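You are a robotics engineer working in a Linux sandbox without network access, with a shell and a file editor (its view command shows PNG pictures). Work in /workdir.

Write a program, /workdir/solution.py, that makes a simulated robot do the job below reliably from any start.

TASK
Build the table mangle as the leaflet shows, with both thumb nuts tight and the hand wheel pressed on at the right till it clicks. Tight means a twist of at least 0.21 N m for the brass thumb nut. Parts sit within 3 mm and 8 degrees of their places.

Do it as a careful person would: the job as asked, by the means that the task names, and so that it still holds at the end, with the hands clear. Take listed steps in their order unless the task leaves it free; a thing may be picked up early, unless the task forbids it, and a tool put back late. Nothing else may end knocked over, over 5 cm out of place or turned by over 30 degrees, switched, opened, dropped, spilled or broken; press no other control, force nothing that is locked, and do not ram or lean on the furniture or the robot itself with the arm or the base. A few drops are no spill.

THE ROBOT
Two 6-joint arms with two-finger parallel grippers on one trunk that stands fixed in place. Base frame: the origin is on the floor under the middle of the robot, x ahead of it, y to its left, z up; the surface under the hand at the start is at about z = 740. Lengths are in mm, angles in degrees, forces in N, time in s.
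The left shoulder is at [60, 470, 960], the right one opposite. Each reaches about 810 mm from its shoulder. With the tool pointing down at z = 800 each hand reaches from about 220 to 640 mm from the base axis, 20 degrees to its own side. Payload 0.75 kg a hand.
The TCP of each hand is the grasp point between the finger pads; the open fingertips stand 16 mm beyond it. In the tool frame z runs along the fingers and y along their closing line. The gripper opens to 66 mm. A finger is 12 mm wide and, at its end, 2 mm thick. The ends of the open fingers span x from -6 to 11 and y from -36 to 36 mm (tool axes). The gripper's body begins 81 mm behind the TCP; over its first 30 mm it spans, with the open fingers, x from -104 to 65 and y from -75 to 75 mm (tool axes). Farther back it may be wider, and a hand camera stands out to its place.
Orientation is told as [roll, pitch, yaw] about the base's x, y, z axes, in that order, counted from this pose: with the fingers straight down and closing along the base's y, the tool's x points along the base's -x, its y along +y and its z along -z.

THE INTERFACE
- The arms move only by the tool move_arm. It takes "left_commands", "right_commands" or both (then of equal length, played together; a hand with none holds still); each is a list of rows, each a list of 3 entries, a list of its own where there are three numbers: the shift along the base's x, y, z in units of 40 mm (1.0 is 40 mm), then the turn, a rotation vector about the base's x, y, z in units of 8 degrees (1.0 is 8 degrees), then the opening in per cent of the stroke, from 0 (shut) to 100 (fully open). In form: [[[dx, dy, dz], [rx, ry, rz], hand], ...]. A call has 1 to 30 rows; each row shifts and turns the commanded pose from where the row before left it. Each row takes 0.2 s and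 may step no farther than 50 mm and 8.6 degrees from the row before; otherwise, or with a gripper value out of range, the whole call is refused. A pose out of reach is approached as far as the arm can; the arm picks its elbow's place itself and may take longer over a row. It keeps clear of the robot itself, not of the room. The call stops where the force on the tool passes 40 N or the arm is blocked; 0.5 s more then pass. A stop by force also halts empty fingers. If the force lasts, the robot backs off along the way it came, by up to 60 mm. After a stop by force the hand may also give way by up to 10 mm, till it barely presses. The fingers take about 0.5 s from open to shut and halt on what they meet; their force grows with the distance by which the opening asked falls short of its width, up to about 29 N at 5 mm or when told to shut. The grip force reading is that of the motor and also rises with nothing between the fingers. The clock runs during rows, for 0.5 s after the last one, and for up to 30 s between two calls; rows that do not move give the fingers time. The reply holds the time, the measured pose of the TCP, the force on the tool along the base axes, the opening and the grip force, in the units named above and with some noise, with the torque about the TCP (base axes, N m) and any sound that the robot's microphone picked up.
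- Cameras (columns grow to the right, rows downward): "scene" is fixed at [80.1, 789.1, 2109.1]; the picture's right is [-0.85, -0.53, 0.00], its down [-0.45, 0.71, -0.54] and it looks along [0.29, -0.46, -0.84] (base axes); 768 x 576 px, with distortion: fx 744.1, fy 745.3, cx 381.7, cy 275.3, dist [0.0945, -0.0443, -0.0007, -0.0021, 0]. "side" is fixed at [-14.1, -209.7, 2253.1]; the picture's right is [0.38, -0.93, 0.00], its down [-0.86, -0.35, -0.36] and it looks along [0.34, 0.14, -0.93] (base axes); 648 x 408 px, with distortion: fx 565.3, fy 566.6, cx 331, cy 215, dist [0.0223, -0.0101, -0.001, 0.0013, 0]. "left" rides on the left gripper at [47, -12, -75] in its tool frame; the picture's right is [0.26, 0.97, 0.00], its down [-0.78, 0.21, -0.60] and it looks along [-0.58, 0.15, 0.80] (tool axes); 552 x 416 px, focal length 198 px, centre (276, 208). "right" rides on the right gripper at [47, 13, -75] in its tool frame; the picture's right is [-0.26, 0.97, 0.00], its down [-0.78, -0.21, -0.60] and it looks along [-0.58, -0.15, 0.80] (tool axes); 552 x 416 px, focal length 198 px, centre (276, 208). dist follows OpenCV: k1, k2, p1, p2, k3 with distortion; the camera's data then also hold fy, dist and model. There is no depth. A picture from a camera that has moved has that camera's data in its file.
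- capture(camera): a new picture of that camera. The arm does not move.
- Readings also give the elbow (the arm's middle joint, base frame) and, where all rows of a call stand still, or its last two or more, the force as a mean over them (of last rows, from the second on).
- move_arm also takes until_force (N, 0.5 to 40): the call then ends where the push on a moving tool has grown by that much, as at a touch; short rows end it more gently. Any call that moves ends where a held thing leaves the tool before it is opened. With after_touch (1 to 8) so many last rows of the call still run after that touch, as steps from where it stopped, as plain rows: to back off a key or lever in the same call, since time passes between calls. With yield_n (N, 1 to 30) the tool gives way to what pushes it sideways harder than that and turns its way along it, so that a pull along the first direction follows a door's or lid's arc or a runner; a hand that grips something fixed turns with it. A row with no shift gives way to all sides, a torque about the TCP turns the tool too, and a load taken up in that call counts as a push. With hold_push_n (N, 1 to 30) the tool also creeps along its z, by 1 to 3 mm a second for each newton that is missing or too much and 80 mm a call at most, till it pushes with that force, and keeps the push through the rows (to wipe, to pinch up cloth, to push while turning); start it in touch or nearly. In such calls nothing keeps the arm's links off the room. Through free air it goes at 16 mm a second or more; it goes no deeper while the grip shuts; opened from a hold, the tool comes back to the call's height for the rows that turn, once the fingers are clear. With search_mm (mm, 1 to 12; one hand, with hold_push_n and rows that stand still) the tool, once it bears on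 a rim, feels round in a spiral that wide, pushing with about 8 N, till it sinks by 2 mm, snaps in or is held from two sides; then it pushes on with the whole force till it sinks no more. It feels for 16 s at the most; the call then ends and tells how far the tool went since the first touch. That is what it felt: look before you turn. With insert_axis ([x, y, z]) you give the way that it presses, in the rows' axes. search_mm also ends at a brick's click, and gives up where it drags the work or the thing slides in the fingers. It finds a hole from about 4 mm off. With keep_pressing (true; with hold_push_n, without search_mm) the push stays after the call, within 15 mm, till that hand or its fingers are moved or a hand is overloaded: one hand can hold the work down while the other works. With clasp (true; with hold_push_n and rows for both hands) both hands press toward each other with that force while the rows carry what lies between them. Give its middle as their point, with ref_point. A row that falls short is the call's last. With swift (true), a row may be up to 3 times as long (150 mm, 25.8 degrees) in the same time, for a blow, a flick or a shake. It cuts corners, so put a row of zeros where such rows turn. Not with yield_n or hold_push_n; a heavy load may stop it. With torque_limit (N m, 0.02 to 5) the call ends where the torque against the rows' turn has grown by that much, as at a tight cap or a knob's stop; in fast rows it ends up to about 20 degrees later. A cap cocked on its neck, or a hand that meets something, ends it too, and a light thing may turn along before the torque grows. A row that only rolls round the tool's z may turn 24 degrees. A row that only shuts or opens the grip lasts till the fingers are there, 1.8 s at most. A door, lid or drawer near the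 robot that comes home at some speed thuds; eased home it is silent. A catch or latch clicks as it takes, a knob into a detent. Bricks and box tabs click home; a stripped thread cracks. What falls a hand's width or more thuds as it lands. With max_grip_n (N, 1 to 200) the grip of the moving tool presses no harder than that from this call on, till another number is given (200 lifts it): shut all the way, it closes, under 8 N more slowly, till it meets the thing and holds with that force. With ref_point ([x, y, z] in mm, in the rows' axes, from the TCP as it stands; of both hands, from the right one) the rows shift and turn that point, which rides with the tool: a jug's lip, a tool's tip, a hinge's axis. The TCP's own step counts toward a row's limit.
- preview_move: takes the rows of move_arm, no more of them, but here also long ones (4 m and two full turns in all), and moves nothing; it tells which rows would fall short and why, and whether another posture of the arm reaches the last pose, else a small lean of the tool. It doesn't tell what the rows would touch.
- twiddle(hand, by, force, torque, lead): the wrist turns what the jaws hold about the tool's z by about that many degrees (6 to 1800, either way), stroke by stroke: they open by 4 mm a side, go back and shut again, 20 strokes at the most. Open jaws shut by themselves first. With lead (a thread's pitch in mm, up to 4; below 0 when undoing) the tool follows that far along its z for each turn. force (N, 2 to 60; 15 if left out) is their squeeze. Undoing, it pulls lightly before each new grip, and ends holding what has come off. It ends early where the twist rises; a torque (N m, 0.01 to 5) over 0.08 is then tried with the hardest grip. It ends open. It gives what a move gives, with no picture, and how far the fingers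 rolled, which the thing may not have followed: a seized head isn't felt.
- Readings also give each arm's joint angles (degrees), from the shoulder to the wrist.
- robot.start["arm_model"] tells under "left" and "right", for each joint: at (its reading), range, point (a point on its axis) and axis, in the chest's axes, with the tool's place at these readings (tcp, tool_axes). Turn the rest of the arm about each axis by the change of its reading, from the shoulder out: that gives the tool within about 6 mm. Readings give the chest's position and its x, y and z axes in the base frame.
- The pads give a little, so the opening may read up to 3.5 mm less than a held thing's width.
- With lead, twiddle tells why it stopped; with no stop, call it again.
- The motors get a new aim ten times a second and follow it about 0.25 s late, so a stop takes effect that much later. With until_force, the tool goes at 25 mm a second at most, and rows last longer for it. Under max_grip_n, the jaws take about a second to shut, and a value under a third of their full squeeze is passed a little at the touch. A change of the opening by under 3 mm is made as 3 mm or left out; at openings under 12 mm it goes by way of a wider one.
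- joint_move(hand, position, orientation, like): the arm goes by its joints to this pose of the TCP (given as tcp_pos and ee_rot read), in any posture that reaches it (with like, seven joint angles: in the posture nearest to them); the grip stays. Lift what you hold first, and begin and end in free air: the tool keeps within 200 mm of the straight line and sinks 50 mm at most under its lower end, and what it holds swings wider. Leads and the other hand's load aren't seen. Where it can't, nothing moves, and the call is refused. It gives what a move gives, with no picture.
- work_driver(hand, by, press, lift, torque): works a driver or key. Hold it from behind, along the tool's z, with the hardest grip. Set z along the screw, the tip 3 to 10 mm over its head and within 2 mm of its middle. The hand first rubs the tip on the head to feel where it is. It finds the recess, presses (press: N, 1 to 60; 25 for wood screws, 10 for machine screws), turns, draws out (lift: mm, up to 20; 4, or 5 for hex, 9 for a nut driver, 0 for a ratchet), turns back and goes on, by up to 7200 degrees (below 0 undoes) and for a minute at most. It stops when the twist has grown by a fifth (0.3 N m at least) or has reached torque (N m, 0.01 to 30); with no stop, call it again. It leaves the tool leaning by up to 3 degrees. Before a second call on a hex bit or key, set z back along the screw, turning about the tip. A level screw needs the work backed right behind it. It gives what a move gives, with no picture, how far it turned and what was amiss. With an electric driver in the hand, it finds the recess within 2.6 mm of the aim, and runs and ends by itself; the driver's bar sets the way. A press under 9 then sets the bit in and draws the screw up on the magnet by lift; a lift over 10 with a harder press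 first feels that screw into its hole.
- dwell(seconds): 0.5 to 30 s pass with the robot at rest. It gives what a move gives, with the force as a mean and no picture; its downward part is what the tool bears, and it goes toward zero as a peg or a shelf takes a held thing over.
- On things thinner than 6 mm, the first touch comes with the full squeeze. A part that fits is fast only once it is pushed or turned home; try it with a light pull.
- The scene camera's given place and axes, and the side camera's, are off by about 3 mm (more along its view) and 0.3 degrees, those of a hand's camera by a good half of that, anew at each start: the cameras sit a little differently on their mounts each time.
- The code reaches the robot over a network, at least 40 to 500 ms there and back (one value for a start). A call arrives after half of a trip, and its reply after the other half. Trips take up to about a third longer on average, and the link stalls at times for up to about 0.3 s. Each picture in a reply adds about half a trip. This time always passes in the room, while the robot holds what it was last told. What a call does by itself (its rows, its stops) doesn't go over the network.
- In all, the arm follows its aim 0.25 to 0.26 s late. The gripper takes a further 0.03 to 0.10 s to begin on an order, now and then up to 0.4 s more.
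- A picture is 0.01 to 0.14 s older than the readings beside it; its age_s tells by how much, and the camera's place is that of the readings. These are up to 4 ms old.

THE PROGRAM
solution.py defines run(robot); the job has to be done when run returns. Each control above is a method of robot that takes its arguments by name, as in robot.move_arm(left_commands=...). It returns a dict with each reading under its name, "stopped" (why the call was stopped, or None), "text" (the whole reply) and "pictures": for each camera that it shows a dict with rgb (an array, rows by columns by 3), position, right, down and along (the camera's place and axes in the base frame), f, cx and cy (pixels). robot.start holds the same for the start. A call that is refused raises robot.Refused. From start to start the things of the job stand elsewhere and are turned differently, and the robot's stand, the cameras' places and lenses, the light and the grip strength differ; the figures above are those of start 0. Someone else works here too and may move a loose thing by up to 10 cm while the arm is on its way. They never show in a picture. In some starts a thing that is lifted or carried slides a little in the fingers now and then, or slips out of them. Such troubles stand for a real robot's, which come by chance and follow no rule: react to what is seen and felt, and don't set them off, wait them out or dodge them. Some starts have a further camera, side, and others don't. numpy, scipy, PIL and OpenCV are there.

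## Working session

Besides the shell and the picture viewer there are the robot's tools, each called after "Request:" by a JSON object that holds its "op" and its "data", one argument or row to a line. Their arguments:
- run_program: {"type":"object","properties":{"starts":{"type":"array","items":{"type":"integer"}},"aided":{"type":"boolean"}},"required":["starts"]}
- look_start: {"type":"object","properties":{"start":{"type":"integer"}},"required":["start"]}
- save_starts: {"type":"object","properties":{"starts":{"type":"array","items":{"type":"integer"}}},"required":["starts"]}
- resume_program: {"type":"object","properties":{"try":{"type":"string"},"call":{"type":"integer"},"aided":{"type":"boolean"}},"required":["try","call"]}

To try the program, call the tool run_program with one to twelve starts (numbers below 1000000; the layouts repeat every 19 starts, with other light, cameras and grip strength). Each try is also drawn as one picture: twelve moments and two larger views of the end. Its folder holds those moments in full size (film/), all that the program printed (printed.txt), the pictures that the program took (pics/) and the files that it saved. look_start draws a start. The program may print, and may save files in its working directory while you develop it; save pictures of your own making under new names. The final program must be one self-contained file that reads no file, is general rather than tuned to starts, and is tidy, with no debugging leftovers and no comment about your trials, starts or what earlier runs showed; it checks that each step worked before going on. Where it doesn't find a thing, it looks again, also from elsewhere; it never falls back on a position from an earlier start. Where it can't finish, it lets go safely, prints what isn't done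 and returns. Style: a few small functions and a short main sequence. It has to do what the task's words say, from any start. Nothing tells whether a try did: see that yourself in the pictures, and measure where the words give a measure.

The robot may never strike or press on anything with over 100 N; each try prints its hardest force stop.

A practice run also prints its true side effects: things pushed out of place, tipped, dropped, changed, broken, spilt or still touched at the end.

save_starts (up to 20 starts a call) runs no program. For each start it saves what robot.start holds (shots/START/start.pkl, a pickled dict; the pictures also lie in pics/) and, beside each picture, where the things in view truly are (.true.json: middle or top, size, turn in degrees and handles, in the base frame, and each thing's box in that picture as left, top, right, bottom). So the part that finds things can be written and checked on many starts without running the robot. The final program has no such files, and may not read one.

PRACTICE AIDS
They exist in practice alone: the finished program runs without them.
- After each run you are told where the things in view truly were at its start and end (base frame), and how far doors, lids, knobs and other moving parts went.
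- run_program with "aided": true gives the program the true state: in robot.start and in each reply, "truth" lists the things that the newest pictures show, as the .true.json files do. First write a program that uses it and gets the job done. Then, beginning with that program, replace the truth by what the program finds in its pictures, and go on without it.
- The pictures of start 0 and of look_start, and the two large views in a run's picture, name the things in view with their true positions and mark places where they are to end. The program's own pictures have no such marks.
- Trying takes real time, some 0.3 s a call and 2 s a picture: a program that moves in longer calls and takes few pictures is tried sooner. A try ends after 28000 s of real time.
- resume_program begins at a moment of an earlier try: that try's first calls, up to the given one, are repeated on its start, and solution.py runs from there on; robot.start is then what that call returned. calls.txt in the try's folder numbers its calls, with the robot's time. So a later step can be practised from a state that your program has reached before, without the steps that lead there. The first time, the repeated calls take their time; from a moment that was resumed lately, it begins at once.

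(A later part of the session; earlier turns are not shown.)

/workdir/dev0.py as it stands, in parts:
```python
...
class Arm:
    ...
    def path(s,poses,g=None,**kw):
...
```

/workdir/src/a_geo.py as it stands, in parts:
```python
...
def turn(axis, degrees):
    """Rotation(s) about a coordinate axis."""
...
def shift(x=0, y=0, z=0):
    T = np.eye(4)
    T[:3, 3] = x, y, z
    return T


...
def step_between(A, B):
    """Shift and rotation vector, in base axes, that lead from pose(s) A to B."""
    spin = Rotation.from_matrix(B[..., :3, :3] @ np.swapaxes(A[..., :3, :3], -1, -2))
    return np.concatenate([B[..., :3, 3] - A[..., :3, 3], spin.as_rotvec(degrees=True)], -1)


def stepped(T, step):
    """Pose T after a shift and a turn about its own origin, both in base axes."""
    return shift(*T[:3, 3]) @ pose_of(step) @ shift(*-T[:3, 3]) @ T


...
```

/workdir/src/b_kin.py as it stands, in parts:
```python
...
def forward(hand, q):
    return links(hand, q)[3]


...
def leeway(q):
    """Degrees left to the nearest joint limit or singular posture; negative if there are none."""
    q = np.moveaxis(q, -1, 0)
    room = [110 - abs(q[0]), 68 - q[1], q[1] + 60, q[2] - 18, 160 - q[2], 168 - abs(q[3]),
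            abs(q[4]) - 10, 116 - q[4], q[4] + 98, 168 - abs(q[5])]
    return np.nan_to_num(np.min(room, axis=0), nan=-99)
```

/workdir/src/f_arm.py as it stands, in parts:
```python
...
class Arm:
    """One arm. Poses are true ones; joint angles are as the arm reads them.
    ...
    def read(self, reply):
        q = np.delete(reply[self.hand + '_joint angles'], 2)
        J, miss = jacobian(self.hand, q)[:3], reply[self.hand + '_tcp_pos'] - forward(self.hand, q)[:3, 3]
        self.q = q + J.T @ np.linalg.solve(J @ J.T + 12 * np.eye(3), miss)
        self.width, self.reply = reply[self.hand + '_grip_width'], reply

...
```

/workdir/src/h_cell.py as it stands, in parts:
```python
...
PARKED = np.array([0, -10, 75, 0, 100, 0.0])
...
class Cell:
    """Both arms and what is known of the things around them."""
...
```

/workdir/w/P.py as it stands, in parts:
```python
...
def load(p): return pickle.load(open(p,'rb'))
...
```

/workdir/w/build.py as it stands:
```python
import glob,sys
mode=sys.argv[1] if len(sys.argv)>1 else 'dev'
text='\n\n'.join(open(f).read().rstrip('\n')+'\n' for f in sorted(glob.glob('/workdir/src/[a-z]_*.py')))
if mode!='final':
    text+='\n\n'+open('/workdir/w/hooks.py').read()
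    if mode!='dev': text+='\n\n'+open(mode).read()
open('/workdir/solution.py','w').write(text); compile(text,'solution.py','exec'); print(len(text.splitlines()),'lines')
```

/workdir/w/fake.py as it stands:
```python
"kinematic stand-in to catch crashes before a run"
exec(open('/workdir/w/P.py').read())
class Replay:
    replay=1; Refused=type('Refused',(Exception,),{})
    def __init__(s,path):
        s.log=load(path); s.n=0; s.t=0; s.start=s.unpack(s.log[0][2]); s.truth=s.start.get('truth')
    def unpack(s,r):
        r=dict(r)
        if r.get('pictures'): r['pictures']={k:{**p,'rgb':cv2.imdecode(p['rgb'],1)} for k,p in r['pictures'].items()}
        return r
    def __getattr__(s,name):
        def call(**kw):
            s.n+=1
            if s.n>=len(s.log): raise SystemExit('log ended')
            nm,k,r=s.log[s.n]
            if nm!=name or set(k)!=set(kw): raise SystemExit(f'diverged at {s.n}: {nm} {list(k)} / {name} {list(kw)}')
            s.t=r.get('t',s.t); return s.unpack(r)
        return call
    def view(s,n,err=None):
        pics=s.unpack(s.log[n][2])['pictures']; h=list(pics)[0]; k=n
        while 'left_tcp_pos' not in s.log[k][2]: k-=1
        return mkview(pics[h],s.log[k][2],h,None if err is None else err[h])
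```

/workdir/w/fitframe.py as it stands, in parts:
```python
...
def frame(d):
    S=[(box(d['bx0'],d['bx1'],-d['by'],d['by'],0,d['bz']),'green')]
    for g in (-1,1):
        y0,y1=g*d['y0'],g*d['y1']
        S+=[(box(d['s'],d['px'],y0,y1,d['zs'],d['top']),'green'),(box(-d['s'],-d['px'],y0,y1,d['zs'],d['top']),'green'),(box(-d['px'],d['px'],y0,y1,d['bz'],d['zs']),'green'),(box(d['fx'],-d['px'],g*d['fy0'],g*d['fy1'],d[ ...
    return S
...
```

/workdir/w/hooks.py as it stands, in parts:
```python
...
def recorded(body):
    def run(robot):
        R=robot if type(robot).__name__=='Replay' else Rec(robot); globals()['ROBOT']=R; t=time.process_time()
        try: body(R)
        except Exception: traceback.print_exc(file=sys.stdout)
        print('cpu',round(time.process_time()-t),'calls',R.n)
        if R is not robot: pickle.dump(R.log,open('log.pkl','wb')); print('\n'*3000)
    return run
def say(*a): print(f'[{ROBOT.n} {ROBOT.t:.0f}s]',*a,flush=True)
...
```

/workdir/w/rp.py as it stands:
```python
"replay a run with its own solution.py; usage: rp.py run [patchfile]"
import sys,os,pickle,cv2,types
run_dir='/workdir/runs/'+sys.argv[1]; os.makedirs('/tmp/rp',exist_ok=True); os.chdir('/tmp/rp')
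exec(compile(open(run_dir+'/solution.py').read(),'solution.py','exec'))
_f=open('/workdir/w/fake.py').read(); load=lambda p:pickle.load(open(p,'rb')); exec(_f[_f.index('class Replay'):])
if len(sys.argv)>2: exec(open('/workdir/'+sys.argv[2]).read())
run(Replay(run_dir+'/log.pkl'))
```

```bash
cd /workdir && cat > w/p_path.py <<'E'
_d=Arm.drive
def drive(self,path,learn=True,**o):
    n=ROBOT.n; _d(self,path,learn,**o)
    if abs(path[-1]-self.q).max()>5:
        print('PATH'); [print(i,q,leeway(q).round(),forward(self.hand,q)[:3,3]) for i,q in enumerate(path) if i%2==0]
        for k in range(n+1,ROBOT.n+1): r=ROBOT.log[k][2]; print(k,len(ROBOT.log[k][1][self.hand+'_commands']),r['t'],r['text'][:700])
Arm.drive=drive
E
python w/rp.py 015_start20 w/p_path.py > /tmp/o.txt; grep -A36 PATH /tmp/o.txt | cut -c1-400
```

```text
PATH
0 [  66.    41.5   79.1  -70.2   78.7 -102.6] 26.0 [432.3  86.5 914.7]
2 [  65.8   33.7   82.   -71.    77.9 -102.1] 34.0 [432.4  92.5 971. ]
4 [ 64.9  30.7  82.3 -69.5  77.7 -99. ] 37.0 [435.1 101.  990.5]
6 [ 63.1  31.1  80.6 -65.8  78.1 -92.7] 37.0 [442.2 110.1 985. ]
8 [ 61.3  31.6  78.7 -61.7  78.5 -85.9] 36.0 [449.  119.2 979.3]
10 [ 59.3  32.1  76.7 -57.4  79.  -78.6] 36.0 [455.6 127.9 973.4]
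12 [ 57.2  32.6  74.6 -52.9  79.5 -70.9] 35.0 [461.8 136.2 967.6]
14 [ 54.9  33.1  72.5 -48.1  80.  -62.9] 35.0 [467.8 143.6 962.1]
16 [ 52.6  33.7  70.2 -43.1  80.5 -54.5] 34.0 [473.5 150.1 957.1]
18 [ 50.3  34.2  67.8 -38.   81.  -45.8] 34.0 [479.1 155.6 953. ]
20 [ 47.8  34.8  65.4 -32.7  81.6 -36.9] 33.0 [484.8 159.9 950. ]
22 [ 45.3  35.4  62.9 -27.3  82.2 -27.8] 33.0 [490.8 163.2 948.2]
24 [ 42.8  36.   60.4 -21.8  82.8 -18.5] 32.0 [497.1 165.5 948.1]
26 [ 40.2  36.7  57.8 -16.2  83.4  -9.2] 31.0 [503.9 167.1 949.7]
28 [ 37.6  37.3  55.2 -10.6  83.9   0.3] 31.0 [511.2 168.2 953.1]
30 [35.  37.9 52.7 -5.  84.5  9.7] 30.0 [519.2 169.2 958.5]
32 [32.4 38.5 50.1  0.6 85.1 19.2] 29.0 [527.6 170.2 965.9]
34 [29.9 39.2 47.5  6.2 85.7 28.5] 29.0 [536.4 171.6 975.2]
36 [27.3 39.8 45.  11.7 86.3 37.8] 27.0 [545.5 173.6 986.3]
38 [24.8 40.4 42.5 17.1 86.9 46.9] 25.0 [554.5 176.5 999. ]
40 [22.4 41.  40.1 22.4 87.4 55.8] 22.0 [ 563.4  180.4 1013. ]
42 [20.  41.5 37.7 27.6 88.  64.5] 20.0 [ 571.9  185.3 1028.1]
44 [17.7 42.1 35.4 32.5 88.5 72.8] 17.0 [ 579.8  191.3 1043.9]
46 [15.5 42.6 33.3 37.3 89.  80.9] 15.0 [ 586.8  198.3 1060.2]
48 [13.4 43.1 31.2 41.9 89.5 88.6] 13.0 [ 593.   206.1 1076.5]
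50 [11.4 43.6 29.2 46.2 90.  95.8] 11.0 [ 598.1  214.5 1092.6]
52 [  9.5  44.1  27.3  50.2  90.4 102.6] 9.0 [ 602.2  223.3 1108.1]
54 [  7.8  44.5  25.6  54.   90.8 108.9] 8.0 [ 605.3  232.3 1122.9]
56 [  6.9  46.9  24.5  55.6  91.  111.8] 6.0 [ 613.   237.4 1108.9]
58 [  6.5  52.7  23.7  55.4  91.2 111.7] 6.0 [ 626.5  239.6 1053.4]
60 [  6.2  58.5  22.9  55.1  91.4 111.5] 5.0 [634.6 242.6 996.9]
27 30 63.9 t: 63.9
left_tcp_pos: [515.2, 167.0, 952.8]
left_ee_rot: [7.8, -2.3, -30.8]
left_ft_force: [-3.1, 3.2, -0.3]
left_wrist_torque: [-0.02, -0.07, -0.05]
--
PATH
0 [ 10.3  48.2  30.1  48.8  90.8 100.6] 12.0 [ 604.9  218.2 1046.6]
2 [ 10.3  44.   31.4  48.8  90.8 100.6] 13.0 [ 596.2  219.7 1081.4]
4 [10.6 42.1 35.6 50.  87.6 89.8] 18.0 [ 596.3  214.5 1082.9]
6 [10.9 39.8 40.4 51.3 84.1 77.7] 22.0 [ 595.9  209.4 1083.9]
8 [11.2 37.4 45.6 52.8 80.1 64.4] 28.0 [ 594.8  204.7 1084.3]
10 [11.5 34.8 51.2 54.4 75.9 50.1] 33.0 [ 593.1  200.8 1083.8]
12 [11.9 32.  57.2 56.1 71.5 35. ] 36.0 [ 590.4  198.2 1081.9]
14 [12.2 29.1 63.4 57.8 66.8 19.3] 39.0 [ 586.6  196.9 1078.6]
16 [12.6 26.2 69.7 59.6 62.   3.1] 42.0 [ 581.7  197.4 1073.5]
18 [ 13.   23.2  76.2  61.4  57.2 -13.3] 45.0 [ 575.4  199.8 1066.7]
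20 [ 13.4  20.1  82.7  63.2  52.3 -29.8] 42.0 [ 567.7  204.2 1058. ]
22 [ 13.8  17.1  89.1  65.   47.4 -46.2] 37.0 [ 558.5  210.5 1047.7]
24 [ 14.2  14.2  95.5  66.8  42.7 -62.4] 33.0 [ 547.8  218.6 1035.8]
26 [ 14.5  11.3 101.7  68.6  38.  -78.1] 28.0 [ 535.7  228.4 1022.8]
28 [ 14.9   8.5 107.6  70.2  33.6 -93.2] 24.0 [ 522.5  239.6 1009. ]
30 [  15.2    5.9  113.2   71.8   29.4 -107.5] 19.0 [508.2 251.7 995. ]
32 [  15.5    3.5  118.4   73.3   25.4 -120.8] 15.0 [493.5 264.3 981.1]
34 [  15.8    1.2  123.2   74.6   21.8 -132.9] 12.0 [478.8 276.9 967.9]
36 [  16.1   -0.7  127.4   75.8   18.7 -143.7] 9.0 [464.6 289.  955.8]
38 [  16.1    5.3  125.6   75.8   18.7 -143.7] 9.0 [472.1 286.8 921.1]
31 30 77.1 t: 77.1
left_tcp_pos: [512.5, 245.8, 1027.3]
left_ee_rot: [14.2, -53.3, -71.7]
left_ft_force: [2.8, 0.1, -0.9]
left_wrist_torque: [-0.04, 0.05, -0.04]
left_grip_width: 66.1
left_grip_force: 0.1
left_joint angles: [14.5, 5.8, 0.0, 105.6, 59.0, 37.3, -89.0]
left_elbow: [147.1, 447.7, 1252.1]
right_tcp_pos: [392.7, -470.8, 1208.5]
right_ee_rot: [1.5, -15.4, 0.1]
right_ft_force: [2.8, 1.0, 1.8]
right_wrist_torque: [-0.04, -0.08, -0.01]
right_grip_width: 66.1
right_grip_force: 0.0
right_joint angles: [-1.3, -9.0, 0.0, 72.2, 1.9, 101.5, -1.0]
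--
PATH
0 [ 63.   56.1  33.4 -30.9  50.9 135.8] 12.0 [452.8 126.2 948.8]
2 [ 62.6  55.4  34.4 -30.4  50.7 125.3] 13.0 [455.7 122.2 949.3]
4 [ 62.   54.7  35.5 -29.9  50.5 113.6] 13.0 [458.8 117.7 949.7]
6 [ 61.5  53.9  36.7 -29.3  50.3 100.8] 14.0 [462.1 112.8 950.2]
8 [ 60.9  53.1  37.9 -28.7  50.   87.2] 15.0 [465.6 107.4 950.8]
10 [ 60.3  52.2  39.3 -28.1  49.7  73. ] 16.0 [469.  101.7 951.3]
12 [ 59.6  51.3  40.7 -27.4  49.4  58.3] 17.0 [472.5  95.7 951.8]
14 [ 59.   50.3  42.1 -26.8  49.2  43.4] 18.0 [475.8  89.5 952.4]
16 [ 58.3  49.4  43.5 -26.1  48.9  28.3] 19.0 [479.1  83.1 952.9]
18 [ 57.7  48.5  44.9 -25.4  48.6  13.3] 20.0 [482.2  76.7 953.5]
20 [ 57.   47.6  46.3 -24.8  48.3  -1.3] 20.0 [485.1  70.4 954. ]
22 [ 56.4  46.7  47.6 -24.1  48.  -15.6] 21.0 [487.8  64.1 954.5]
24 [ 55.8  45.8  48.9 -23.5  47.8 -29.1] 22.0 [490.2  58.1 954.9]
26 [ 55.2  45.1  50.1 -23.   47.5 -41.9] 23.0 [492.3  52.4 955.3]
28 [ 54.7  44.3  51.2 -22.4  47.3 -53.6] 24.0 [494.2  47.1 955.7]
30 [ 54.3  43.7  52.2 -22.   47.1 -64.2] 24.0 [495.9  42.3 956. ]
43 30 117.8 t: 117.8
left_tcp_pos: [392.5, 467.8, 1204.6]
left_ee_rot: [-1.2, -13.4, 0.5]
left_ft_force: [0.3, -0.4, -0.7]
left_wrist_torque: [-0.02, -0.08, 0.01]
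left_grip_width: 66.1
left_grip_force: 0.0
left_joint angles: [-0.3, -8.0, 0.0, 71.5, 1.1, 103.0, 0.4]
left_elbow: [77.0, 470.1, 1265.1]
right_tcp_pos: [496.6, 45.3, 954.0]
right_ee_rot: [-38.8, 2.6, 121.6]
right_ft_force: [3.1, 6.1, 0.9]
right_wrist_torque: [0.0, -0.03, -0.03]
right_grip_width: 66.1
right_grip_force: 0.0
right_joint angles: [54.4, 47.2, 0.0, 44.8, -20.0, 53.8, -61.3]
right_elbow: [211.9, -257.9, 1119.9]
right joints allow a turn about the tool's z of: [230.0, -110.0]
chest position: [-0.0, 0.0, 960.0]
chest axes: [[1.0, 0.0, 
--
PATH
0 [ 54.3  46.2  47.  -23.2  52.8 -71.9] 22.0 [501.3  37.7 954.2]
2 [ 54.7  45.9  49.3 -30.   50.9 -74.6] 22.0 [509.6  31.7 953.5]
4 [ 55.2  45.5  51.8 -37.7  48.7 -77.6] 22.0 [517.3  26.8 954.3]
6 [ 55.7  45.1  54.6 -46.   46.4 -80.8] 23.0 [523.5  24.  956.4]
8 [ 56.2  44.7  57.6 -54.9  43.9 -84.3] 23.0 [527.4  24.  959.4]
10 [ 56.7  44.2  60.6 -64.2  41.2 -87.9] 24.0 [528.3  27.1 962.5]
12 [ 57.2  43.7  63.8 -73.7  38.5 -91.6] 24.0 [525.7  33.3 964.6]
14 [ 57.8  43.2  67.  -83.3  35.8 -95.4] 25.0 [519.4  41.8 964.7]
16 [ 58.4  42.8  70.2 -92.9  33.1 -99.1] 23.0 [509.6  51.9 962.2]
18 [  58.9   42.3   73.3 -102.4   30.4 -102.8] 20.0 [496.6  62.4 956.7]
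20 [  59.4   41.9   76.4 -111.5   27.8 -106.4] 18.0 [481.2  72.1 948.2]
22 [  59.9   41.4   79.2 -120.1   25.4 -109.8] 15.0 [464.4  80.1 937.3]
24 [  60.4   41.    81.9 -128.1   23.1 -112.9] 13.0 [447.1  85.8 924.8]
26 [  60.8   40.7   84.3 -135.4   21.1 -115.7] 11.0 [430.4  89.2 911.6]
28 [  61.2   40.4   86.4 -141.8   19.3 -118.2] 9.0 [415.2  90.5 898.8]
46 29 125.8 t: 125.8
left_tcp_pos: [392.5, 467.8, 1204.6]
left_ee_rot: [-1.2, -13.4, 0.5]
left_ft_force: [1.7, -0.8, -2.1]
left_wrist_torque: [-0.03, -0.07, 0.01]
left_grip_width: 66.1
left_grip_force: 0.0
left_joint angles: [-0.3, -8.0, 0.0, 71.5, 1.1, 103.0, 0.4]
left_elbow: [77.0, 470.1, 1265.1]
right_tcp_pos: [415.2, 87.6, 901.0]
right_ee_rot: [65.1, 3.8, -43.1]
right_ft_force: [1.5, 2.7, -1.4]
right_wrist_torque: [0.03, -0.07, -0.08]
right_grip_width: 66.1
right_grip_force: 0.1
right_joint angles: [60.8, 39.2, 0.0, 85.4, -129.7, 14.3, -130.2]
right_elbow: [174.9, -263.9, 1155.0]
right joints allow a turn about the tool's z of: [310.0, -40.0]
chest position: [-0.0, 0.0, 960.0]
chest axes: [[1.0, 0.0
PATH
0 [  60.8   39.1   85.2 -128.1   14.8 -127.2] 5.0 [417.1  87.3 903. ]
2 [  60.9   39.    84.9 -124.6   16.1 -120.4] 6.0 [421.2  85.9 907.3]
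4 [  61.    38.9   84.4 -120.6   17.4 -112.7] 7.0 [425.5  83.8 911.6]
6 [  61.1   38.8   84.  -116.3   18.9 -104.4] 9.0 [430.1  81.1 915.8]
8 [  61.2   38.7   83.5 -111.7   20.5  -95.6] 10.0 [434.6  77.7 919.4]
10 [  61.4   38.5   83.  -106.9   22.1  -86.4] 12.0 [438.8  73.7 922.4]
12 [  61.5   38.4   82.5 -102.    23.8  -76.9] 14.0 [442.5  69.1 924.6]
14 [ 61.6  38.3  81.9 -97.   25.5 -67.3] 16.0 [445.6  64.1 925.9]
16 [ 61.7  38.1  81.4 -92.   27.2 -57.8] 17.0 [447.9  58.9 926.3]
18 [ 61.9  38.   80.9 -87.1  28.9 -48.4] 19.0 [449.3  53.7 925.8]
20 [ 62.   37.9  80.4 -82.4  30.5 -39.4] 20.0 [449.8  48.7 924.7]
22 [ 62.1  37.8  79.9 -78.   32.  -30.8] 22.0 [449.4  44.1 923. ]
24 [ 62.2  37.6  79.5 -73.8  33.4 -22.8] 23.0 [448.3  39.9 920.9]
26 [ 62.3  37.5  79.1 -70.1  34.7 -15.6] 25.0 [446.7  36.2 918.7]
28 [ 62.4  37.5  78.7 -66.8  35.9  -9.2] 26.0 [444.7  33.2 916.5]
48 29 132.9 t: 132.9
left_tcp_pos: [392.5, 467.8, 1204.6]
left_ee_rot: [-1.2, -13.5, 0.5]
left_ft_force: [0.6, -0.9, -1.1]
left_wrist_torque: [0.03, -0.06, 0.05]
left_grip_width: 66.1
left_grip_force: 0.1
left_joint angles: [-0.3, -8.0, 0.0, 71.5, 1.1, 103.0, 0.4]
left_elbow: [77.0, 470.1, 1265.1]
right_tcp_pos: [443.5, 33.4, 916.0]
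right_ee_rot: [-52.0, 7.1, 116.2]
right_ft_force: [-0.5, 0.4, -1.6]
right_wrist_torque: [0.02, 0.0, 0.03]
right_grip_width: 66.1
right_grip_force: 0.1
right_joint angles: [62.2, 37.9, 0.0, 76.0, -58.9, 37.9, -18.0]
right_elbow: [168.2, -264.9, 1160.1]
right joints allow a turn about the tool's z of: [190.0, -150.0]
chest position: [-0.0, 0.0, 960.0]
chest axes: [[1.0, 0.0, 0
PATH
0 [ 61.4  37.9  76.1 -54.4  37.2 -18.6] 27.0 [443.8  29.8 909.2]
2 [ 59.6  37.8  76.2 -44.   35.5 -20. ] 26.0 [443.5  23.4 895.8]
4 [ 57.4  37.7  76.4 -32.   33.6 -21.6] 24.0 [442.7  19.3 885. ]
6 [ 55.   37.6  76.6 -18.9  31.5 -23.4] 22.0 [442.8  17.9 878.9]
8 [ 52.5  37.4  76.8  -5.3  29.3 -25.2] 19.0 [445.8  18.7 878.7]
10 [ 50.1  37.3  76.9   8.3  27.2 -27. ] 17.0 [452.9  20.1 883.9]
12 [ 47.7  37.2  77.1  21.4  25.1 -28.8] 15.0 [464.4  20.5 893.2]
14 [ 45.5  37.1  77.3  33.4  23.2 -30.4] 13.0 [479.   18.7 904.2]
16 [ 43.6  37.   77.4  43.9  21.5 -31.8] 11.0 [494.7  14.6 915. ]
50 18 137.7 t: 137.7
left_tcp_pos: [392.5, 467.8, 1204.6]
left_ee_rot: [-1.2, -13.5, 0.5]
left_ft_force: [0.2, -0.6, -2.1]
left_wrist_torque: [0.04, -0.04, 0.0]
left_grip_width: 66.1
left_grip_force: 0.1
left_joint angles: [-0.3, -8.0, 0.0, 71.5, 1.1, 103.0, 0.4]
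left_elbow: [77.0, 470.1, 1265.1]
right_tcp_pos: [502.5, 9.5, 917.2]
right_ee_rot: [28.4, -43.8, 22.7]
right_ft_force: [1.6, 0.8, -1.0]
right_wrist_torque: [-0.03, 0.02, 0.02]
right_grip_width: 66.1
right_grip_force: 0.1
right_joint angles: [43.2, 37.1, 0.0, 76.3, 38.5, 21.8, -21.4]
right_elbow: [226.1, -313.0, 1163.0]
right joints allow a turn about the tool's z of: [190.0, -150.0]
chest position: [-0.0, 0.0, 960.0]
chest axes: [[1.0, 0.0, 0.0
PATH
0 [ 43.2  37.   76.8  42.2  22.1 -20.5] 12.0 [498.9  11.7 916.2]
2 [ 43.2  37.   77.9  50.9  22.7 -18.5] 13.0 [490.8  16.5 915.2]
4 [ 43.2  37.   79.2  60.8  23.3 -16.1] 13.0 [483.1  21.7 915.7]
6 [ 43.2  36.9  80.6  71.6  24.1 -13.5] 14.0 [476.9  26.8 918.1]
8 [ 43.1  36.8  82.1  83.   24.8 -10.9] 15.0 [473.1  31.  922.1]
10 [43.1 36.8 83.6 94.4 25.6 -8.1] 16.0 [472.3  33.7 927.1]
12 [ 43.1  36.7  85.  105.6  26.3  -5.5] 16.0 [474.4  34.4 932.4]
14 [ 43.1  36.7  86.4 116.   27.   -3. ] 17.0 [478.9  33.  937.1]
16 [ 43.   36.6  87.6 125.3  27.7  -0.8] 18.0 [484.6  29.9 940.7]
18 [ 43.   36.6  88.6 133.2  28.2   1. ] 18.0 [490.6  25.8 943.1]
52 19 142.7 t: 142.7
left_tcp_pos: [392.5, 467.8, 1204.6]
left_ee_rot: [-1.2, -13.5, 0.5]
left_ft_force: [0.4, -0.1, -0.2]
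left_wrist_torque: [0.04, -0.05, 0.04]
left_grip_width: 66.1
left_grip_force: 0.1
left_joint angles: [-0.3, -8.0, 0.0, 71.5, 1.1, 103.0, 0.4]
left_elbow: [77.0, 470.1, 1265.1]
right_tcp_pos: [491.8, 28.2, 946.7]
right_ee_rot: [62.9, 50.0, -49.1]
right_ft_force: [1.9, 2.8, -2.4]
right_wrist_torque: [0.01, -0.02, 0.04]
right_grip_width: 66.1
right_grip_force: 0.1
right_joint angles: [43.8, 35.8, 0.0, 87.2, 129.2, 23.1, 6.0]
right_elbow: [221.0, -314.9, 1169.1]
right joints allow a turn about the tool's z of: [170.0, -180.0]
chest position: [-0.0, 0.0, 960.0]
chest axes: [[1.0, 0.0, 0.
PATH
0 [ 43.8  33.9  87.8 129.2  23.1   6. ] 13.0 [490.5  27.  963.8]
2 [ 43.8  29.8  89.  129.2  23.1   6. ] 13.0 [ 486.2   22.9 1001.2]
4 [ 43.3  30.3  87.6 125.8  24.1  -0.1] 14.0 [ 488.8   25.1 1005.5]
6 [ 42.7  30.9  86.  122.1  25.3  -6.8] 15.0 [ 491.6   27.3 1009.7]
8 [ 42.1  31.5  84.3 117.9  26.6 -14.3] 17.0 [ 494.4   29.3 1013.7]
10 [ 41.5  32.2  82.4 113.5  27.9 -22.2] 18.0 [ 497.2   30.9 1017.1]
12 [ 40.8  32.9  80.5 108.8  29.4 -30.7] 19.0 [ 500.    32.  1019.8]
14 [ 40.   33.7  78.4 104.   30.9 -39.4] 21.0 [ 503.    32.4 1021.7]
16 [ 39.3  34.5  76.3  98.9  32.4 -48.5] 22.0 [ 506.2   32.  1022.5]
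18 [ 38.5  35.3  74.1  93.8  34.  -57.7] 24.0 [ 509.7   30.8 1022.2]
20 [ 37.8  36.1  72.   88.7  35.6 -67. ] 26.0 [ 513.5   28.6 1020.9]
22 [ 37.   36.9  69.8  83.5  37.2 -76.2] 27.0 [ 517.9   25.5 1018.6]
24 [ 36.3  37.7  67.7  78.5  38.8 -85.4] 29.0 [ 522.7   21.4 1015.6]
26 [ 35.5  38.5  65.6  73.5  40.3 -94.3] 30.0 [ 528.    16.3 1011.8]
28 [  34.8   39.2   63.6   68.7   41.8 -102.9] 29.0 [ 533.7   10.5 1007.7]
30 [  34.1   40.    61.7   64.2   43.2 -111.1] 28.0 [ 539.8    4.  1003.4]
32 [  33.5   40.6   59.9   59.9   44.5 -118.8] 27.0 [546.1  -3.  999. ]
34 [  32.9   41.2   58.2   55.9   45.7 -125.9] 27.0 [552.4 -10.2 994.9]
36 [  32.4   41.8   56.7   52.4   46.8 -132.4] 26.0 [558.4 -17.3 991.1]
38 [  32.1   43.9   55.5   50.7   47.3 -135.3] 24.0 [563.2 -19.6 971.8]
40 [  32.1   48.1   54.2   50.7   47.3 -135.3] 20.0 [565.9 -17.9 932.5]
54 30 149.9 t: 149.9
left_tcp_pos: [392.4, 467.8, 1204.7]
left_ee_rot: [-1.2, -13.5, 0.5]
left_ft_force: [0.3, 0.3, -1.7]
left_wrist_torque: [0.01, -0.05, 0.03]
left_grip_width: 66.1
left_grip_force: 0.1
left_joint angles: [-0.3, -8.0, 0.0, 71.5, 1.1, 103.0, 0.4]
left_elbow: [77.0, 470.1, 1265.1]
right_tcp_pos: [537.6, 7.0, 1004.4]
right_ee_rot: [-38.1, -53.5, 123.3]
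right_ft_force: [-4.0, -2.9, -1.1]
right_wrist_torque: [0.04, -0.01, -0.07]
right_grip_width: 66.1
right_grip_force: 0.0
--
PATH
0 [  58.4   39.1   32.8  -36.1   84.4 -140.4] 15.0 [ 468.9  -29.6 1101.2]
2 [  55.4   36.6   35.   -34.3   85.2 -133.2] 17.0 [ 481.5  -56.9 1109. ]
4 [  52.    33.8   37.4  -32.2   86.1 -125.2] 19.0 [ 493.2  -87.7 1117.5]
6 [  48.4   30.7   40.   -30.    87.1 -116.4] 22.0 [ 502.8 -121.4 1126.3]
8 [  44.5   27.5   42.8  -27.6   88.1 -107.1] 25.0 [ 509.7 -157.3 1135.3]
10 [ 40.5  24.1  45.8 -25.1  89.2 -97.3] 27.0 [ 513.3 -194.5 1144.2]
12 [ 36.3  20.5  48.8 -22.5  90.3 -87.3] 26.0 [ 513.3 -232.  1152.8]
14 [ 32.   16.9  51.9 -19.8  91.5 -77. ] 25.0 [ 509.5 -268.9 1161. ]
16 [ 27.7  13.3  55.  -17.2  92.6 -66.7] 23.0 [ 502.  -304.2 1168.6]
18 [ 23.5   9.7  58.  -14.5  93.7 -56.4] 22.0 [ 491.4 -337.3 1175.4]
20 [ 19.3   6.2  61.1 -11.9  94.9 -46.4] 21.0 [ 478.  -367.4 1181.4]
22 [ 15.2   2.8  64.   -9.4  95.9 -36.6] 20.0 [ 462.8 -394.2 1186.6]
24 [ 11.3  -0.5  66.8  -7.   97.  -27.3] 19.0 [ 446.3 -417.2 1190.9]
26 [  7.7  -3.5  69.4  -4.8  97.9 -18.5] 18.0 [ 429.5 -436.6 1194.3]
28 [  4.4  -6.3  71.8  -2.7  98.8 -10.5] 17.0 [ 413.1 -452.4 1197. ]
30 [ 1.4 -8.9 74.  -0.8 99.6 -3.3] 16.0 [ 397.7 -464.9 1199. ]
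61 30 167.2 t: 167.2
left_tcp_pos: [392.4, 467.8, 1204.7]
left_ee_rot: [-1.2, -13.5, 0.5]
left_ft_force: [0.5, -0.2, -1.2]
left_wrist_torque: [0.03, -0.05, 0.02]
left_grip_width: 66.1
left_grip_force: 0.0
left_joint angles: [-0.3, -8.0, 0.0, 71.5, 1.1, 103.0, 0.4]
left_elbow: [77.0, 470.1, 1265.1]
right_tcp_pos: [405.9, -462.7, 1210.6]
right_ee_rot: [-3.5, -13.2, 8.3]
right_ft_force: [2.6, 0.3, 2.6]
right_wrist_torque: [-0.06, 0.0, 0.0]
right_grip_width: 66.1
right_grip_force: 0.2
right_joint angles: [2.4, -4.8, 0.0, 66.9, -2.2, 104.5, -6.4]
right_elbow: [93.9, -468.8, 1263.9]
right joints allow a turn about the tool's z of: [180.0, -160.0]
chest position: [-0.0, 0.0, 960.0]
chest axes: [[1.0, 0.0, 0.0]
--
PATH
0 [ -0.9 -11.1  73.    1.4 101.7  -0.5] 14.0 [ 382.   470.3 1215.5]
2 [ -2.3 -17.2  71.1   3.3 101.9  -0.1] 14.0 [ 352.8  470.4 1258.9]
4 [ -3.9 -24.2  68.9   5.5 102.2   0.3] 14.0 [ 311.7  468.4 1304.9]
6 [ -5.6 -31.8  66.6   7.8 102.4   0.7] 14.0 [ 259.9  462.9 1347.5]
8 [ -7.3 -39.3  64.2  10.2 102.7   1.2] 13.0 [ 201.3  453.4 1381.8]
10 [ -8.9 -46.4  62.   12.4 102.9   1.6] 13.0 [ 141.5  440.6 1405.1]
12 [-10.3 -52.5  60.1  14.2 103.1   2. ] 8.0 [  87.5  426.4 1417.7]
14 [ -8.7 -52.8  58.7  13.5 101.9   6.7] 7.0 [  79.7  426.9 1426.8]
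16 [ -3.6 -47.7  57.4   9.9  99.   17.4] 12.0 [ 117.   439.6 1438.5]
18 [  2.2 -41.9  55.9   5.8  95.6  29.8] 18.0 [ 163.   446.  1447.9]
20 [  8.5 -35.6  54.2   1.3  91.9  43.2] 24.0 [ 214.9  442.3 1453.1]
22 [ 15.1 -28.9  52.5  -3.4  88.   57.2] 28.0 [ 268.5  425.9 1453.3]
24 [ 21.7 -22.2  50.7  -8.1  84.1  71.4] 32.0 [ 319.3  396.7 1448.2]
26 [ 28.2 -15.7  49.  -12.7  80.3  85.2] 31.0 [ 362.8  356.5 1438.3]
28 [ 34.3  -9.5  47.4 -17.   76.8  98.2] 29.0 [ 396.3  309.3 1424.8]
30 [ 39.8  -4.   45.9 -20.9  73.6 109.8] 28.0 [ 418.7  260.3 1409.4]
32 [ 44.3   0.6  44.7 -24.1  70.9 119.5] 27.0 [ 431.2  215.  1394.2]
34 [ 46.    3.3  46.8 -23.6  73.1 117.2] 29.0 [ 437.8  189.3 1350.9]
36 [ 48.    6.8  49.4 -23.   75.9 114.4] 31.0 [ 440.1  161.1 1296.9]
38 [ 50.2  10.6  52.2 -22.3  78.9 111.2] 34.0 [ 435.7  135.  1237.3]
40 [ 52.5  14.4  55.1 -21.6  82.  108. ] 34.0 [ 424.8  114.5 1177.7]
42 [ 54.6  18.1  57.9 -20.9  84.9 105. ] 31.0 [ 409.4  100.8 1123.4]
44 [ 56.5  21.2  60.3 -20.4  87.4 102.4] 29.0 [ 392.9   93.5 1078.8]
83 30 234.9 t: 234.9
left_tcp_pos: [238.8, 437.1, 1460.1]
left_ee_rot: [-64.4, -38.4, 64.7]
left_ft_force: [-0.4, -0.1, -2.2]
left_wrist_torque: [0.0, -0.07, 0.05]
left_grip_width: 15.1
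left_grip_force: 0.1
left_joint angles: [-33.0, -32.2, 0.0, 51.9, 38.9, 94.8, 35.6]
left_elbow: [-32.0, 410.0, 1246.1]
left hand out of reach, approached as far as the arm can: row 22 (row 22: the arm can't take that pose from this posture; short by 6.0 mm and 1.0 degrees)
right_tcp_pos: [368.7, 41.2, 1003.2]
right_ee_rot: [-51.8, -74.2, 94.8]
right_ft_force: [1.9, 2.2, -2.7]
--
PATH
0 [ 33.   38.3  79.5  -6.1  40.1 122.1] 30.0 [548.8 169.2 834.2]
2 [ 33.5  31.9  80.6  -6.2  39.8 121.9] 30.0 [550.9 161.5 891.5]
4 [ 34.   26.4  81.6  -6.3  39.5 121.8] 29.0 [548.8 157.4 941.3]
6 [ 35.9  25.8  85.    1.6  34.4 110.1] 24.0 [527.2 128.3 933.3]
8 [38.2 25.  89.3 11.5 28.1 95.5] 18.0 [501.6  98.1 926.6]
10 [40.8 24.1 93.9 22.1 21.4 79.9] 11.0 [477.3  74.1 921.4]
12 [43.1 23.3 98.2 32.1 15.  65.2] 5.0 [457.8  59.7 916.7]
14 [ 45.   22.6 101.7  40.   10.   53.5] 0.0 [444.4  53.9 911.9]
16 [ 45.   22.6 101.7  40.    2.3  53.5] -8.0 [466.4  56.2 927.2]
18 [ 45.   22.6 101.7  40.   -6.6  53.5] -3.0 [489.1  61.5 947.4]
20 [ 45.7  22.4 102.9  42.7 -11.9  49.5] 2.0 [493.5  66.3 953.1]
22 [ 47.2  21.9 105.7  49.2 -16.3  40. ] 6.0 [485.1  73.5 945.7]
24 [ 49.   21.3 108.9  56.6 -21.4  29.1] 11.0 [475.   86.  935.4]
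26 [ 50.9  20.6 112.4  64.6 -27.   17.2] 17.0 [463.  104.4 922.4]
28 [ 52.9  19.9 116.   73.  -32.7   5. ] 23.0 [448.5 128.1 907.7]
30 [ 54.8  19.2 119.5  81.2 -38.4  -7.2] 28.0 [431.4 156.  892.7]
32 [ 56.7  18.6 122.9  89.  -43.8 -18.6] 34.0 [412.2 185.9 879.1]
34 [ 58.3  18.  125.9  95.9 -48.6 -28.9] 34.0 [392.4 215.  868.3]
36 [ 59.7  17.5 128.4 101.7 -52.6 -37.4] 32.0 [374.  240.4 860.7]
38 [ 60.   25.6 124.8 100.9 -52.7 -36.8] 35.0 [377.9 231.7 823.9]
40 [ 60.3  33.6 121.2 100.1 -52.9 -36.2] 34.0 [379.5 226.8 784.2]
122 30 299.6 t: 299.6
left_tcp_pos: [480.1, 56.0, 937.5]
left_ee_rot: [-56.4, 2.7, 46.8]
left_ft_force: [-0.3, -0.2, -1.8]
left_wrist_torque: [-0.01, 0.06, -0.04]
left_grip_width: 39.5
left_grip_force: 0.1
left_joint angles: [44.4, 23.1, 0.0, 100.1, 57.8, 0.6, 35.0]
left_elbow: [183.0, 349.2, 1212.9]
left hand out of reach, approached as far as the arm can: row 19 (row 19: the arm can't take that pose from this posture; short by 13.0 mm and 5.0 degrees)
right_tcp_pos: [394.4, -468.3, 1204.0]
right_ee_rot: [0.0, -14.9, -1.0]
right_ft_force: [-1.4, -0.2, -1.7]
right_wrist_torque: [-0.03, 0.03, -0.01]
right_grip_width: 15.1
```

```bash
cd /workdir && cat > w/an1.py <<'E'
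exec(open('/workdir/w/P.py').read())
log=load('/workdir/runs/015_start20/log.pkl'); last=log[0][2]; rows=[]
for n,(name,kw,r) in enumerate(log):
    if name=='move_arm':
        h='left' if 'left_commands' in kw else 'right'; c=kw[h+'_commands']; S=np.array([np.r_[np.array(x[0])*40,np.array(x[1])*8] for x in c])
        T=forward(h,np.delete(last[h+'_joint angles'],2))
        for s in S: T=stepped(T,s)
        e=step_between(T,forward(h,np.delete(r[h+'_joint angles'],2)))
        if len(c)>10 and 'out of reach' not in r['text']: print(n,h[0],len(c),f"dt {r['t']-last['t']:.1f}",'net',S.sum(0).round(),'rss',np.sqrt((S**2).sum(0)).round(),'err',e.round(1))
    if 'left_tcp_pos' in r: last=r
E
python w/an1.py | head -40
```

```text
13 r 16 dt 3.8 net [ 107. -401.  134.    1.  -16.   -1.] rss [ 46. 102.  36.   3.   4.   0.] err [ 4.5 -0.7 -2.6  0.2  1.2  0.1]
16 l 13 dt 3.7 net [  20.  156. -100.  -50.    3.   -1.] rss [12. 44. 33. 15.  8.  8.] err [ 1.3 -1.   3.4 -1.1  0.4  0.7]
18 l 24 dt 5.8 net [-37. -22. -22. -60.  93.  84.] rss [16. 13. 21. 13. 19. 17.] err [ 0.8  0.8 -4.6  1.6  1.3 -0.2]
20 l 30 dt 7.0 net [ -17.  -37.  -54.  113.  -81. -142.] rss [ 6. 12. 12. 21. 15. 26.] err [-3.9  2.2  4.2  1.2  2.   0.5]
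21 l 19 dt 4.4 net [ 59.  23.  13.  68. -39. -86.] rss [14.  6.  5. 16.  9. 20.] err [-0.3  0.9 -1.9  0.4  1.9 -0.7]
23 l 20 dt 5.1 net [ 78. -27. 105.   9.  22. -38.] rss [28. 14. 62.  6.  8. 13.] err [ 1.3 -3.5  1.4 -0.9  0.2 -0.4]
25 l 23 dt 5.6 net [-139. -148. -110.   75.  -34.  -45.] rss [32. 39. 62. 18. 10. 12.] err [ 1.3  2.6 -0.8  0.3  1.  -0.6]
27 l 30 dt 7.3 net [  84.   83.   62. -112.   -5.  127.] rss [17. 17. 59. 21.  3. 26.] err [-0.2 -2.5 -1.5  1.1  1.5  0.6]
31 l 30 dt 7.1 net [ -95.   27.  -15.   40. -150.  -57.] rss [22. 17. 45. 12. 28. 11.] err [-0.5  1.1 11.4  1.5  2.2 -2.4]
34 l 30 dt 7.1 net [ -19.  -76.  -57.  117.  -33. -147.] rss [27. 44. 31. 22.  8. 27.] err [ 3.4 -2.4  4.6  0.4  1.2  0.4]
37 l 30 dt 7.2 net [  42.  326.  221. -134.  -42.  122.] rss [33. 62. 47. 25.  8. 22.] err [  1.8  -2.4 -12.7   1.    2.6   0. ]
38 l 19 dt 4.4 net [-87. -27.  97. -63. -20.  52.] rss [20. 10. 23. 15.  5. 12.] err [3.  1.5 5.2 0.5 1.1 2.1]
39 r 22 dt 5.1 net [ 182.  441. -264.   78.   71.  -29.] rss [46. 97. 57. 17. 17.  7.] err [-8.  -0.8 -7.5 -2.1  0.8 -0.1]
41 r 23 dt 5.7 net [-115.  160.   12.  -48.  -45.  -12.] rss [31. 39. 72. 15. 13.  6.] err [ 0.8 -0.8 -0.1 -0.8  0.1  1. ]
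43 r 30 dt 7.1 net [  44.  -86.   21. -120.  -65.  132.] rss [ 8. 16. 15. 22. 12. 24.] err [  0.4   3.6 -16.   -2.7   2.5  -0.8]
46 r 29 dt 7.0 net [ -84.   51.  -57. -118.  -90.   93.] rss [30. 17. 20. 22. 17. 18.] err [ 2.7 -4.2  2.3 -3.3  3.5 -0.4]
48 r 29 dt 7.1 net [ 32. -53.  20. 121.  96. -98.] rss [ 9. 11. 11. 23. 18. 18.] err [-2.8 -1.2 -3.8 -4.1  3.   0. ]
50 r 18 dt 4.8 net [ 60. -25.  -0.  64.  63. -50.] rss [20.  9. 22. 15. 15. 12.] err [-0.5  0.8  0.5 -2.5  2.2 -2.7]
52 r 19 dt 5.0 net [-13.  16.  26.  61.  86. -51.] rss [13.  8.  8. 14. 20. 12.] err [ 1.7  3.   3.3 -3.8  1.4 -1.9]
54 r 30 dt 7.2 net [  46.  -20.   44.  -60. -153.   60.] rss [11. 10. 34. 12. 29. 12.] err [-0.6 -1.4 13.8 -2.9  2.1  0.6]
55 r 11 dt 2.8 net [ 28. -26. -73. -19. -30.  19.] rss [ 9. 10. 34.  6. 12.  7.] err [-0.6 -0.6  0.   0.   0.1  1.2]
57 r 15 dt 4.3 net [-119. -205.  178.  -58.  -12.  -27.] rss [32. 56. 48. 15.  5.  9.] err [ 6.3  5.3 -3.2 -0.4  0.3  0.9]
59 r 13 dt 3.5 net [ 14. 204. -12. -30. -11.  69.] rss [13. 57.  9.  8.  3. 19.] err [-4.2 -3.   4.5  0.6  1.3  0.5]
61 r 30 dt 6.7 net [ -63. -445.  109.   88.   13. -169.] rss [32. 84. 24. 16.  3. 31.] err [ 5.9 -0.4  3.2 -0.5  2.1 -0.3]
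63 l 11 dt 2.9 net [  78. -287. -124.  -28.   17.   35.] rss [33. 88. 38.  9.  6. 11.] err [-6.4  2.2  1.7  2.1 -0.2  0.4]
67 l 17 dt 29.4 net [-48.  50.  83.  47.  -3. -81.] rss [13. 12. 22. 11.  2. 20.] err [-2.7 -1.1  3.8 -1.7  1.  -0.5]
69 r 30 dt 6.6 net [  29.  235. -386.   -3.  -23.   79.] rss [ 87.  57. 100.  10.   9.  18.] err [-2.4 -1.5  4.8  0.5 -0.3 -0.2]
79 r 21 dt 7.5 net [-12. 237. 213.  18. -24. -21.] rss [32. 52. 48.  4.  8.  5.] err [  2.6   0.2 -17.6  -2.9  -0.2  -0. ]
86 l 15 dt 5.5 net [ 145.   28. -262.   36.   49.  -34.] rss [40. 24. 69. 10. 13.  9.] err [ 0.6 -0.3  0.6 -0.4 -0.1 -0.3]
90 l 16 dt 3.8 net [ -12. -407. -116.  -25.  -15.   33.] rss [ 37. 104.  30.   7.   4.   9.] err [-2.4  0.9 -9.6  1.6  1.4 -0.4]
99 r 30 dt 6.7 net [  25. -318.  217.  -10.   39.    1.] rss [52. 81. 69. 11.  8. 13.] err [ 2.9  0.   5.4  0.7  0.6 -0.9]
100 r 14 dt 3.4 net [  50. -126.  -63.   -4.   30.  -35.] rss [71. 53. 39.  2.  8. 14.] err [-4.9 -3.6  4.9 -0.8 -0.2 -0.1]
102 l 30 dt 7.3 net [  50.  121. -217.  -17.   25.   41.] rss [54. 39. 95.  5.  9. 10.] err [-5.   3.6 -0.5  0.9  0.1  0.5]
106 l 14 dt 3.4 net [ 97.   1. -46.   0.   1.  -0.] rss [26.  1. 16.  1.  1.  0.] err [-1.1 -0.6  8.4 -0.5 -0.8 -0.1]
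123 l 11 dt 5.0 net [ -60.   85. -125.   44.   10.    3.] rss [25. 38. 45. 14.  3.  2.] err [ 2.3  3.  19.  -1.4 -1.4 -0.8]
134 l 30 dt 7.8 net [  88. -128.  553.  -43.  -65.  -22.] rss [ 35.  37. 102.   9.  13.   9.] err [ 13.   -8.4 -13.7  -0.2   2.1   0.1]
135 l 30 dt 6.8 net [-80. 133. 200.  13. -12.  22.] rss [19. 52. 60.  8.  7. 11.] err [-0.5 -2.2 13.6  0.3 -1.1 -1.1]
136 l 29 dt 6.4 net [ 155. -181. -615.   42.   47.    6.] rss [ 40.  45. 116.   8.   9.   1.] err [-9.6 10.1  7.  -0.7 -1.  -0. ]
148 l 18 dt 4.2 net [-1. -0. 18. -1. -1.  0.] rss [ 6.  6. 34.  2.  2.  1.] err [  0.5  -0.1 -21.6   1.1   1.5  -0.3]
149 l 14 dt 3.4 net [   0.   -1. -122.    1.    0.   -0.] rss [ 2.  2. 36.  1.  1.  0.] err [ 0.8  2.4 22.9 -1.  -1.4  0.4]
```

```bash
cd /workdir && cat > w/t2.py <<'E'
def job(robot):
    c=Cell(robot); a=c.arms['left']; c.frame.pose=c.table.pose=shift(590,100,740)
    def jm(q):
        T=forward('left',q); R=T[:3,:3]@inv(turn(Y,180)[:3,:3]); t=robot.t
        try:
            r=robot.joint_move(hand='left',position=T[:3,3].tolist(),orientation=Rotation.from_matrix(R).as_euler('xyz',degrees=True).tolist(),like=np.insert(q,2,0).tolist()); q0=a.q; a.read(r)
            with np.printoptions(precision=2): say(f'dt {robot.t-t:.1f}','dq',np.round(q-q0),'left',q-a.q,r['stopped'],[l for l in r['text'].split('\n') if not l.startswith(('left_','right_','t:','chest'))])
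        except robot.Refused as e: say('refused',q,e)
    print(robot.start['left_ee_rot'],Rotation.from_matrix(forward('left',a.q)[:3,:3]@inv(turn(Y,180)[:3,:3])).as_euler('xyz',degrees=True))
    for q in ([40,10,60,0,100,40],PARKED,[0,-10,75,0,100,140],[0,-10,75,0,100,-140],[0,-10,75,0,10,0],[0,-10,75,0,-10,0],[0,-10,75,60,-40,50],[20,0,85,-100,60,-90],[20,0,85,140,-50,90],[40,10,80,20,60,0],[41,11,81,21,61,1],[41,11,81,21,61,1],[41,11,81,21,61,1],[41,11,81,21,61,1],[40,10,80,20,60,0],[40,10,80,20,60,0],[-20,10,30,20,60,0],[50,10,30,20,60,0],[50,25,19,20,90,0],[50,25,16,20,90,0],[50,25,14,20,90,0],PARKED):
        jm(np.array(q,float))
run=recorded(job)
E
python w/build.py w/t2.py
```

```text
1549 lines
```

Request:
{"op": "run_program", "data": {
  "starts": [20]
}}

```text
start 20: the program ran to its end; ended at 42 s after 22 calls; force stops 0; side effects: none; picture: runs/016_start20/film.png
truly, at the start (base frame, mm): drip pan middle [412.0, -161.0, 752.0], turned -107.0 degrees; wooden bearing middle [413.0, 309.0, 753.0], turned -79.0 degrees; pressure block middle [469.0, 88.0, 754.0], turned -125.0 degrees; rubber buffer middle [412.0, 21.0, 752.0], turned -70.0 degrees; wooden bearing middle [423.0, 239.0, 753.0], turned -70.0 degrees; pressure block middle [463.0, 170.0, 754.0], turned -108.0 degrees; rubber buffer middle [471.0, -40.0, 752.0], turned -72.0 degrees; grey roller middle [694.0, 465.0, 768.0], turned -152.0 degrees; cream roller middle [612.0, 438.0, 768.0], turned 28.0 degrees; top bar middle [491.0, 451.0, 753.0], turned -91.0 degrees; feed board middle [385.0, 477.0, 746.0], turned -81.0 degrees; brass thumb nut middle [562.0, -89.0, 748.0], turned -70.0 degrees; brass thumb nut middle [502.0, -142.0, 748.0], turned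 -125.0 degrees; hand wheel middle [596.0, -208.0, 757.0], turned -103.0 degrees
truly, at the end (base frame, mm): drip pan middle [412.0, -161.0, 752.0], turned -107.0 degrees; wooden bearing middle [413.0, 309.0, 753.0], turned -79.0 degrees; pressure block middle [469.0, 88.0, 754.0], turned -125.0 degrees; rubber buffer middle [412.0, 21.0, 752.0], turned -70.0 degrees; wooden bearing middle [423.0, 239.0, 753.0], turned -70.0 degrees; pressure block middle [463.0, 170.0, 754.0], turned -108.0 degrees; rubber buffer middle [471.0, -40.0, 752.0], turned -72.0 degrees; grey roller middle [694.0, 465.0, 768.0], turned -152.0 degrees; cream roller middle [612.0, 438.0, 768.0], turned 28.0 degrees; top bar middle [491.0, 451.0, 753.0], turned -91.0 degrees; feed board middle [385.0, 477.0, 746.0], turned -81.0 degrees; brass thumb nut middle [562.0, -89.0, 748.0], turned -70.0 degrees; brass thumb nut middle [502.0, -142.0, 748.0], turned -125.0 degrees; hand wheel middle [596.0, -208.0, 757.0], turned -103.0 degrees
```

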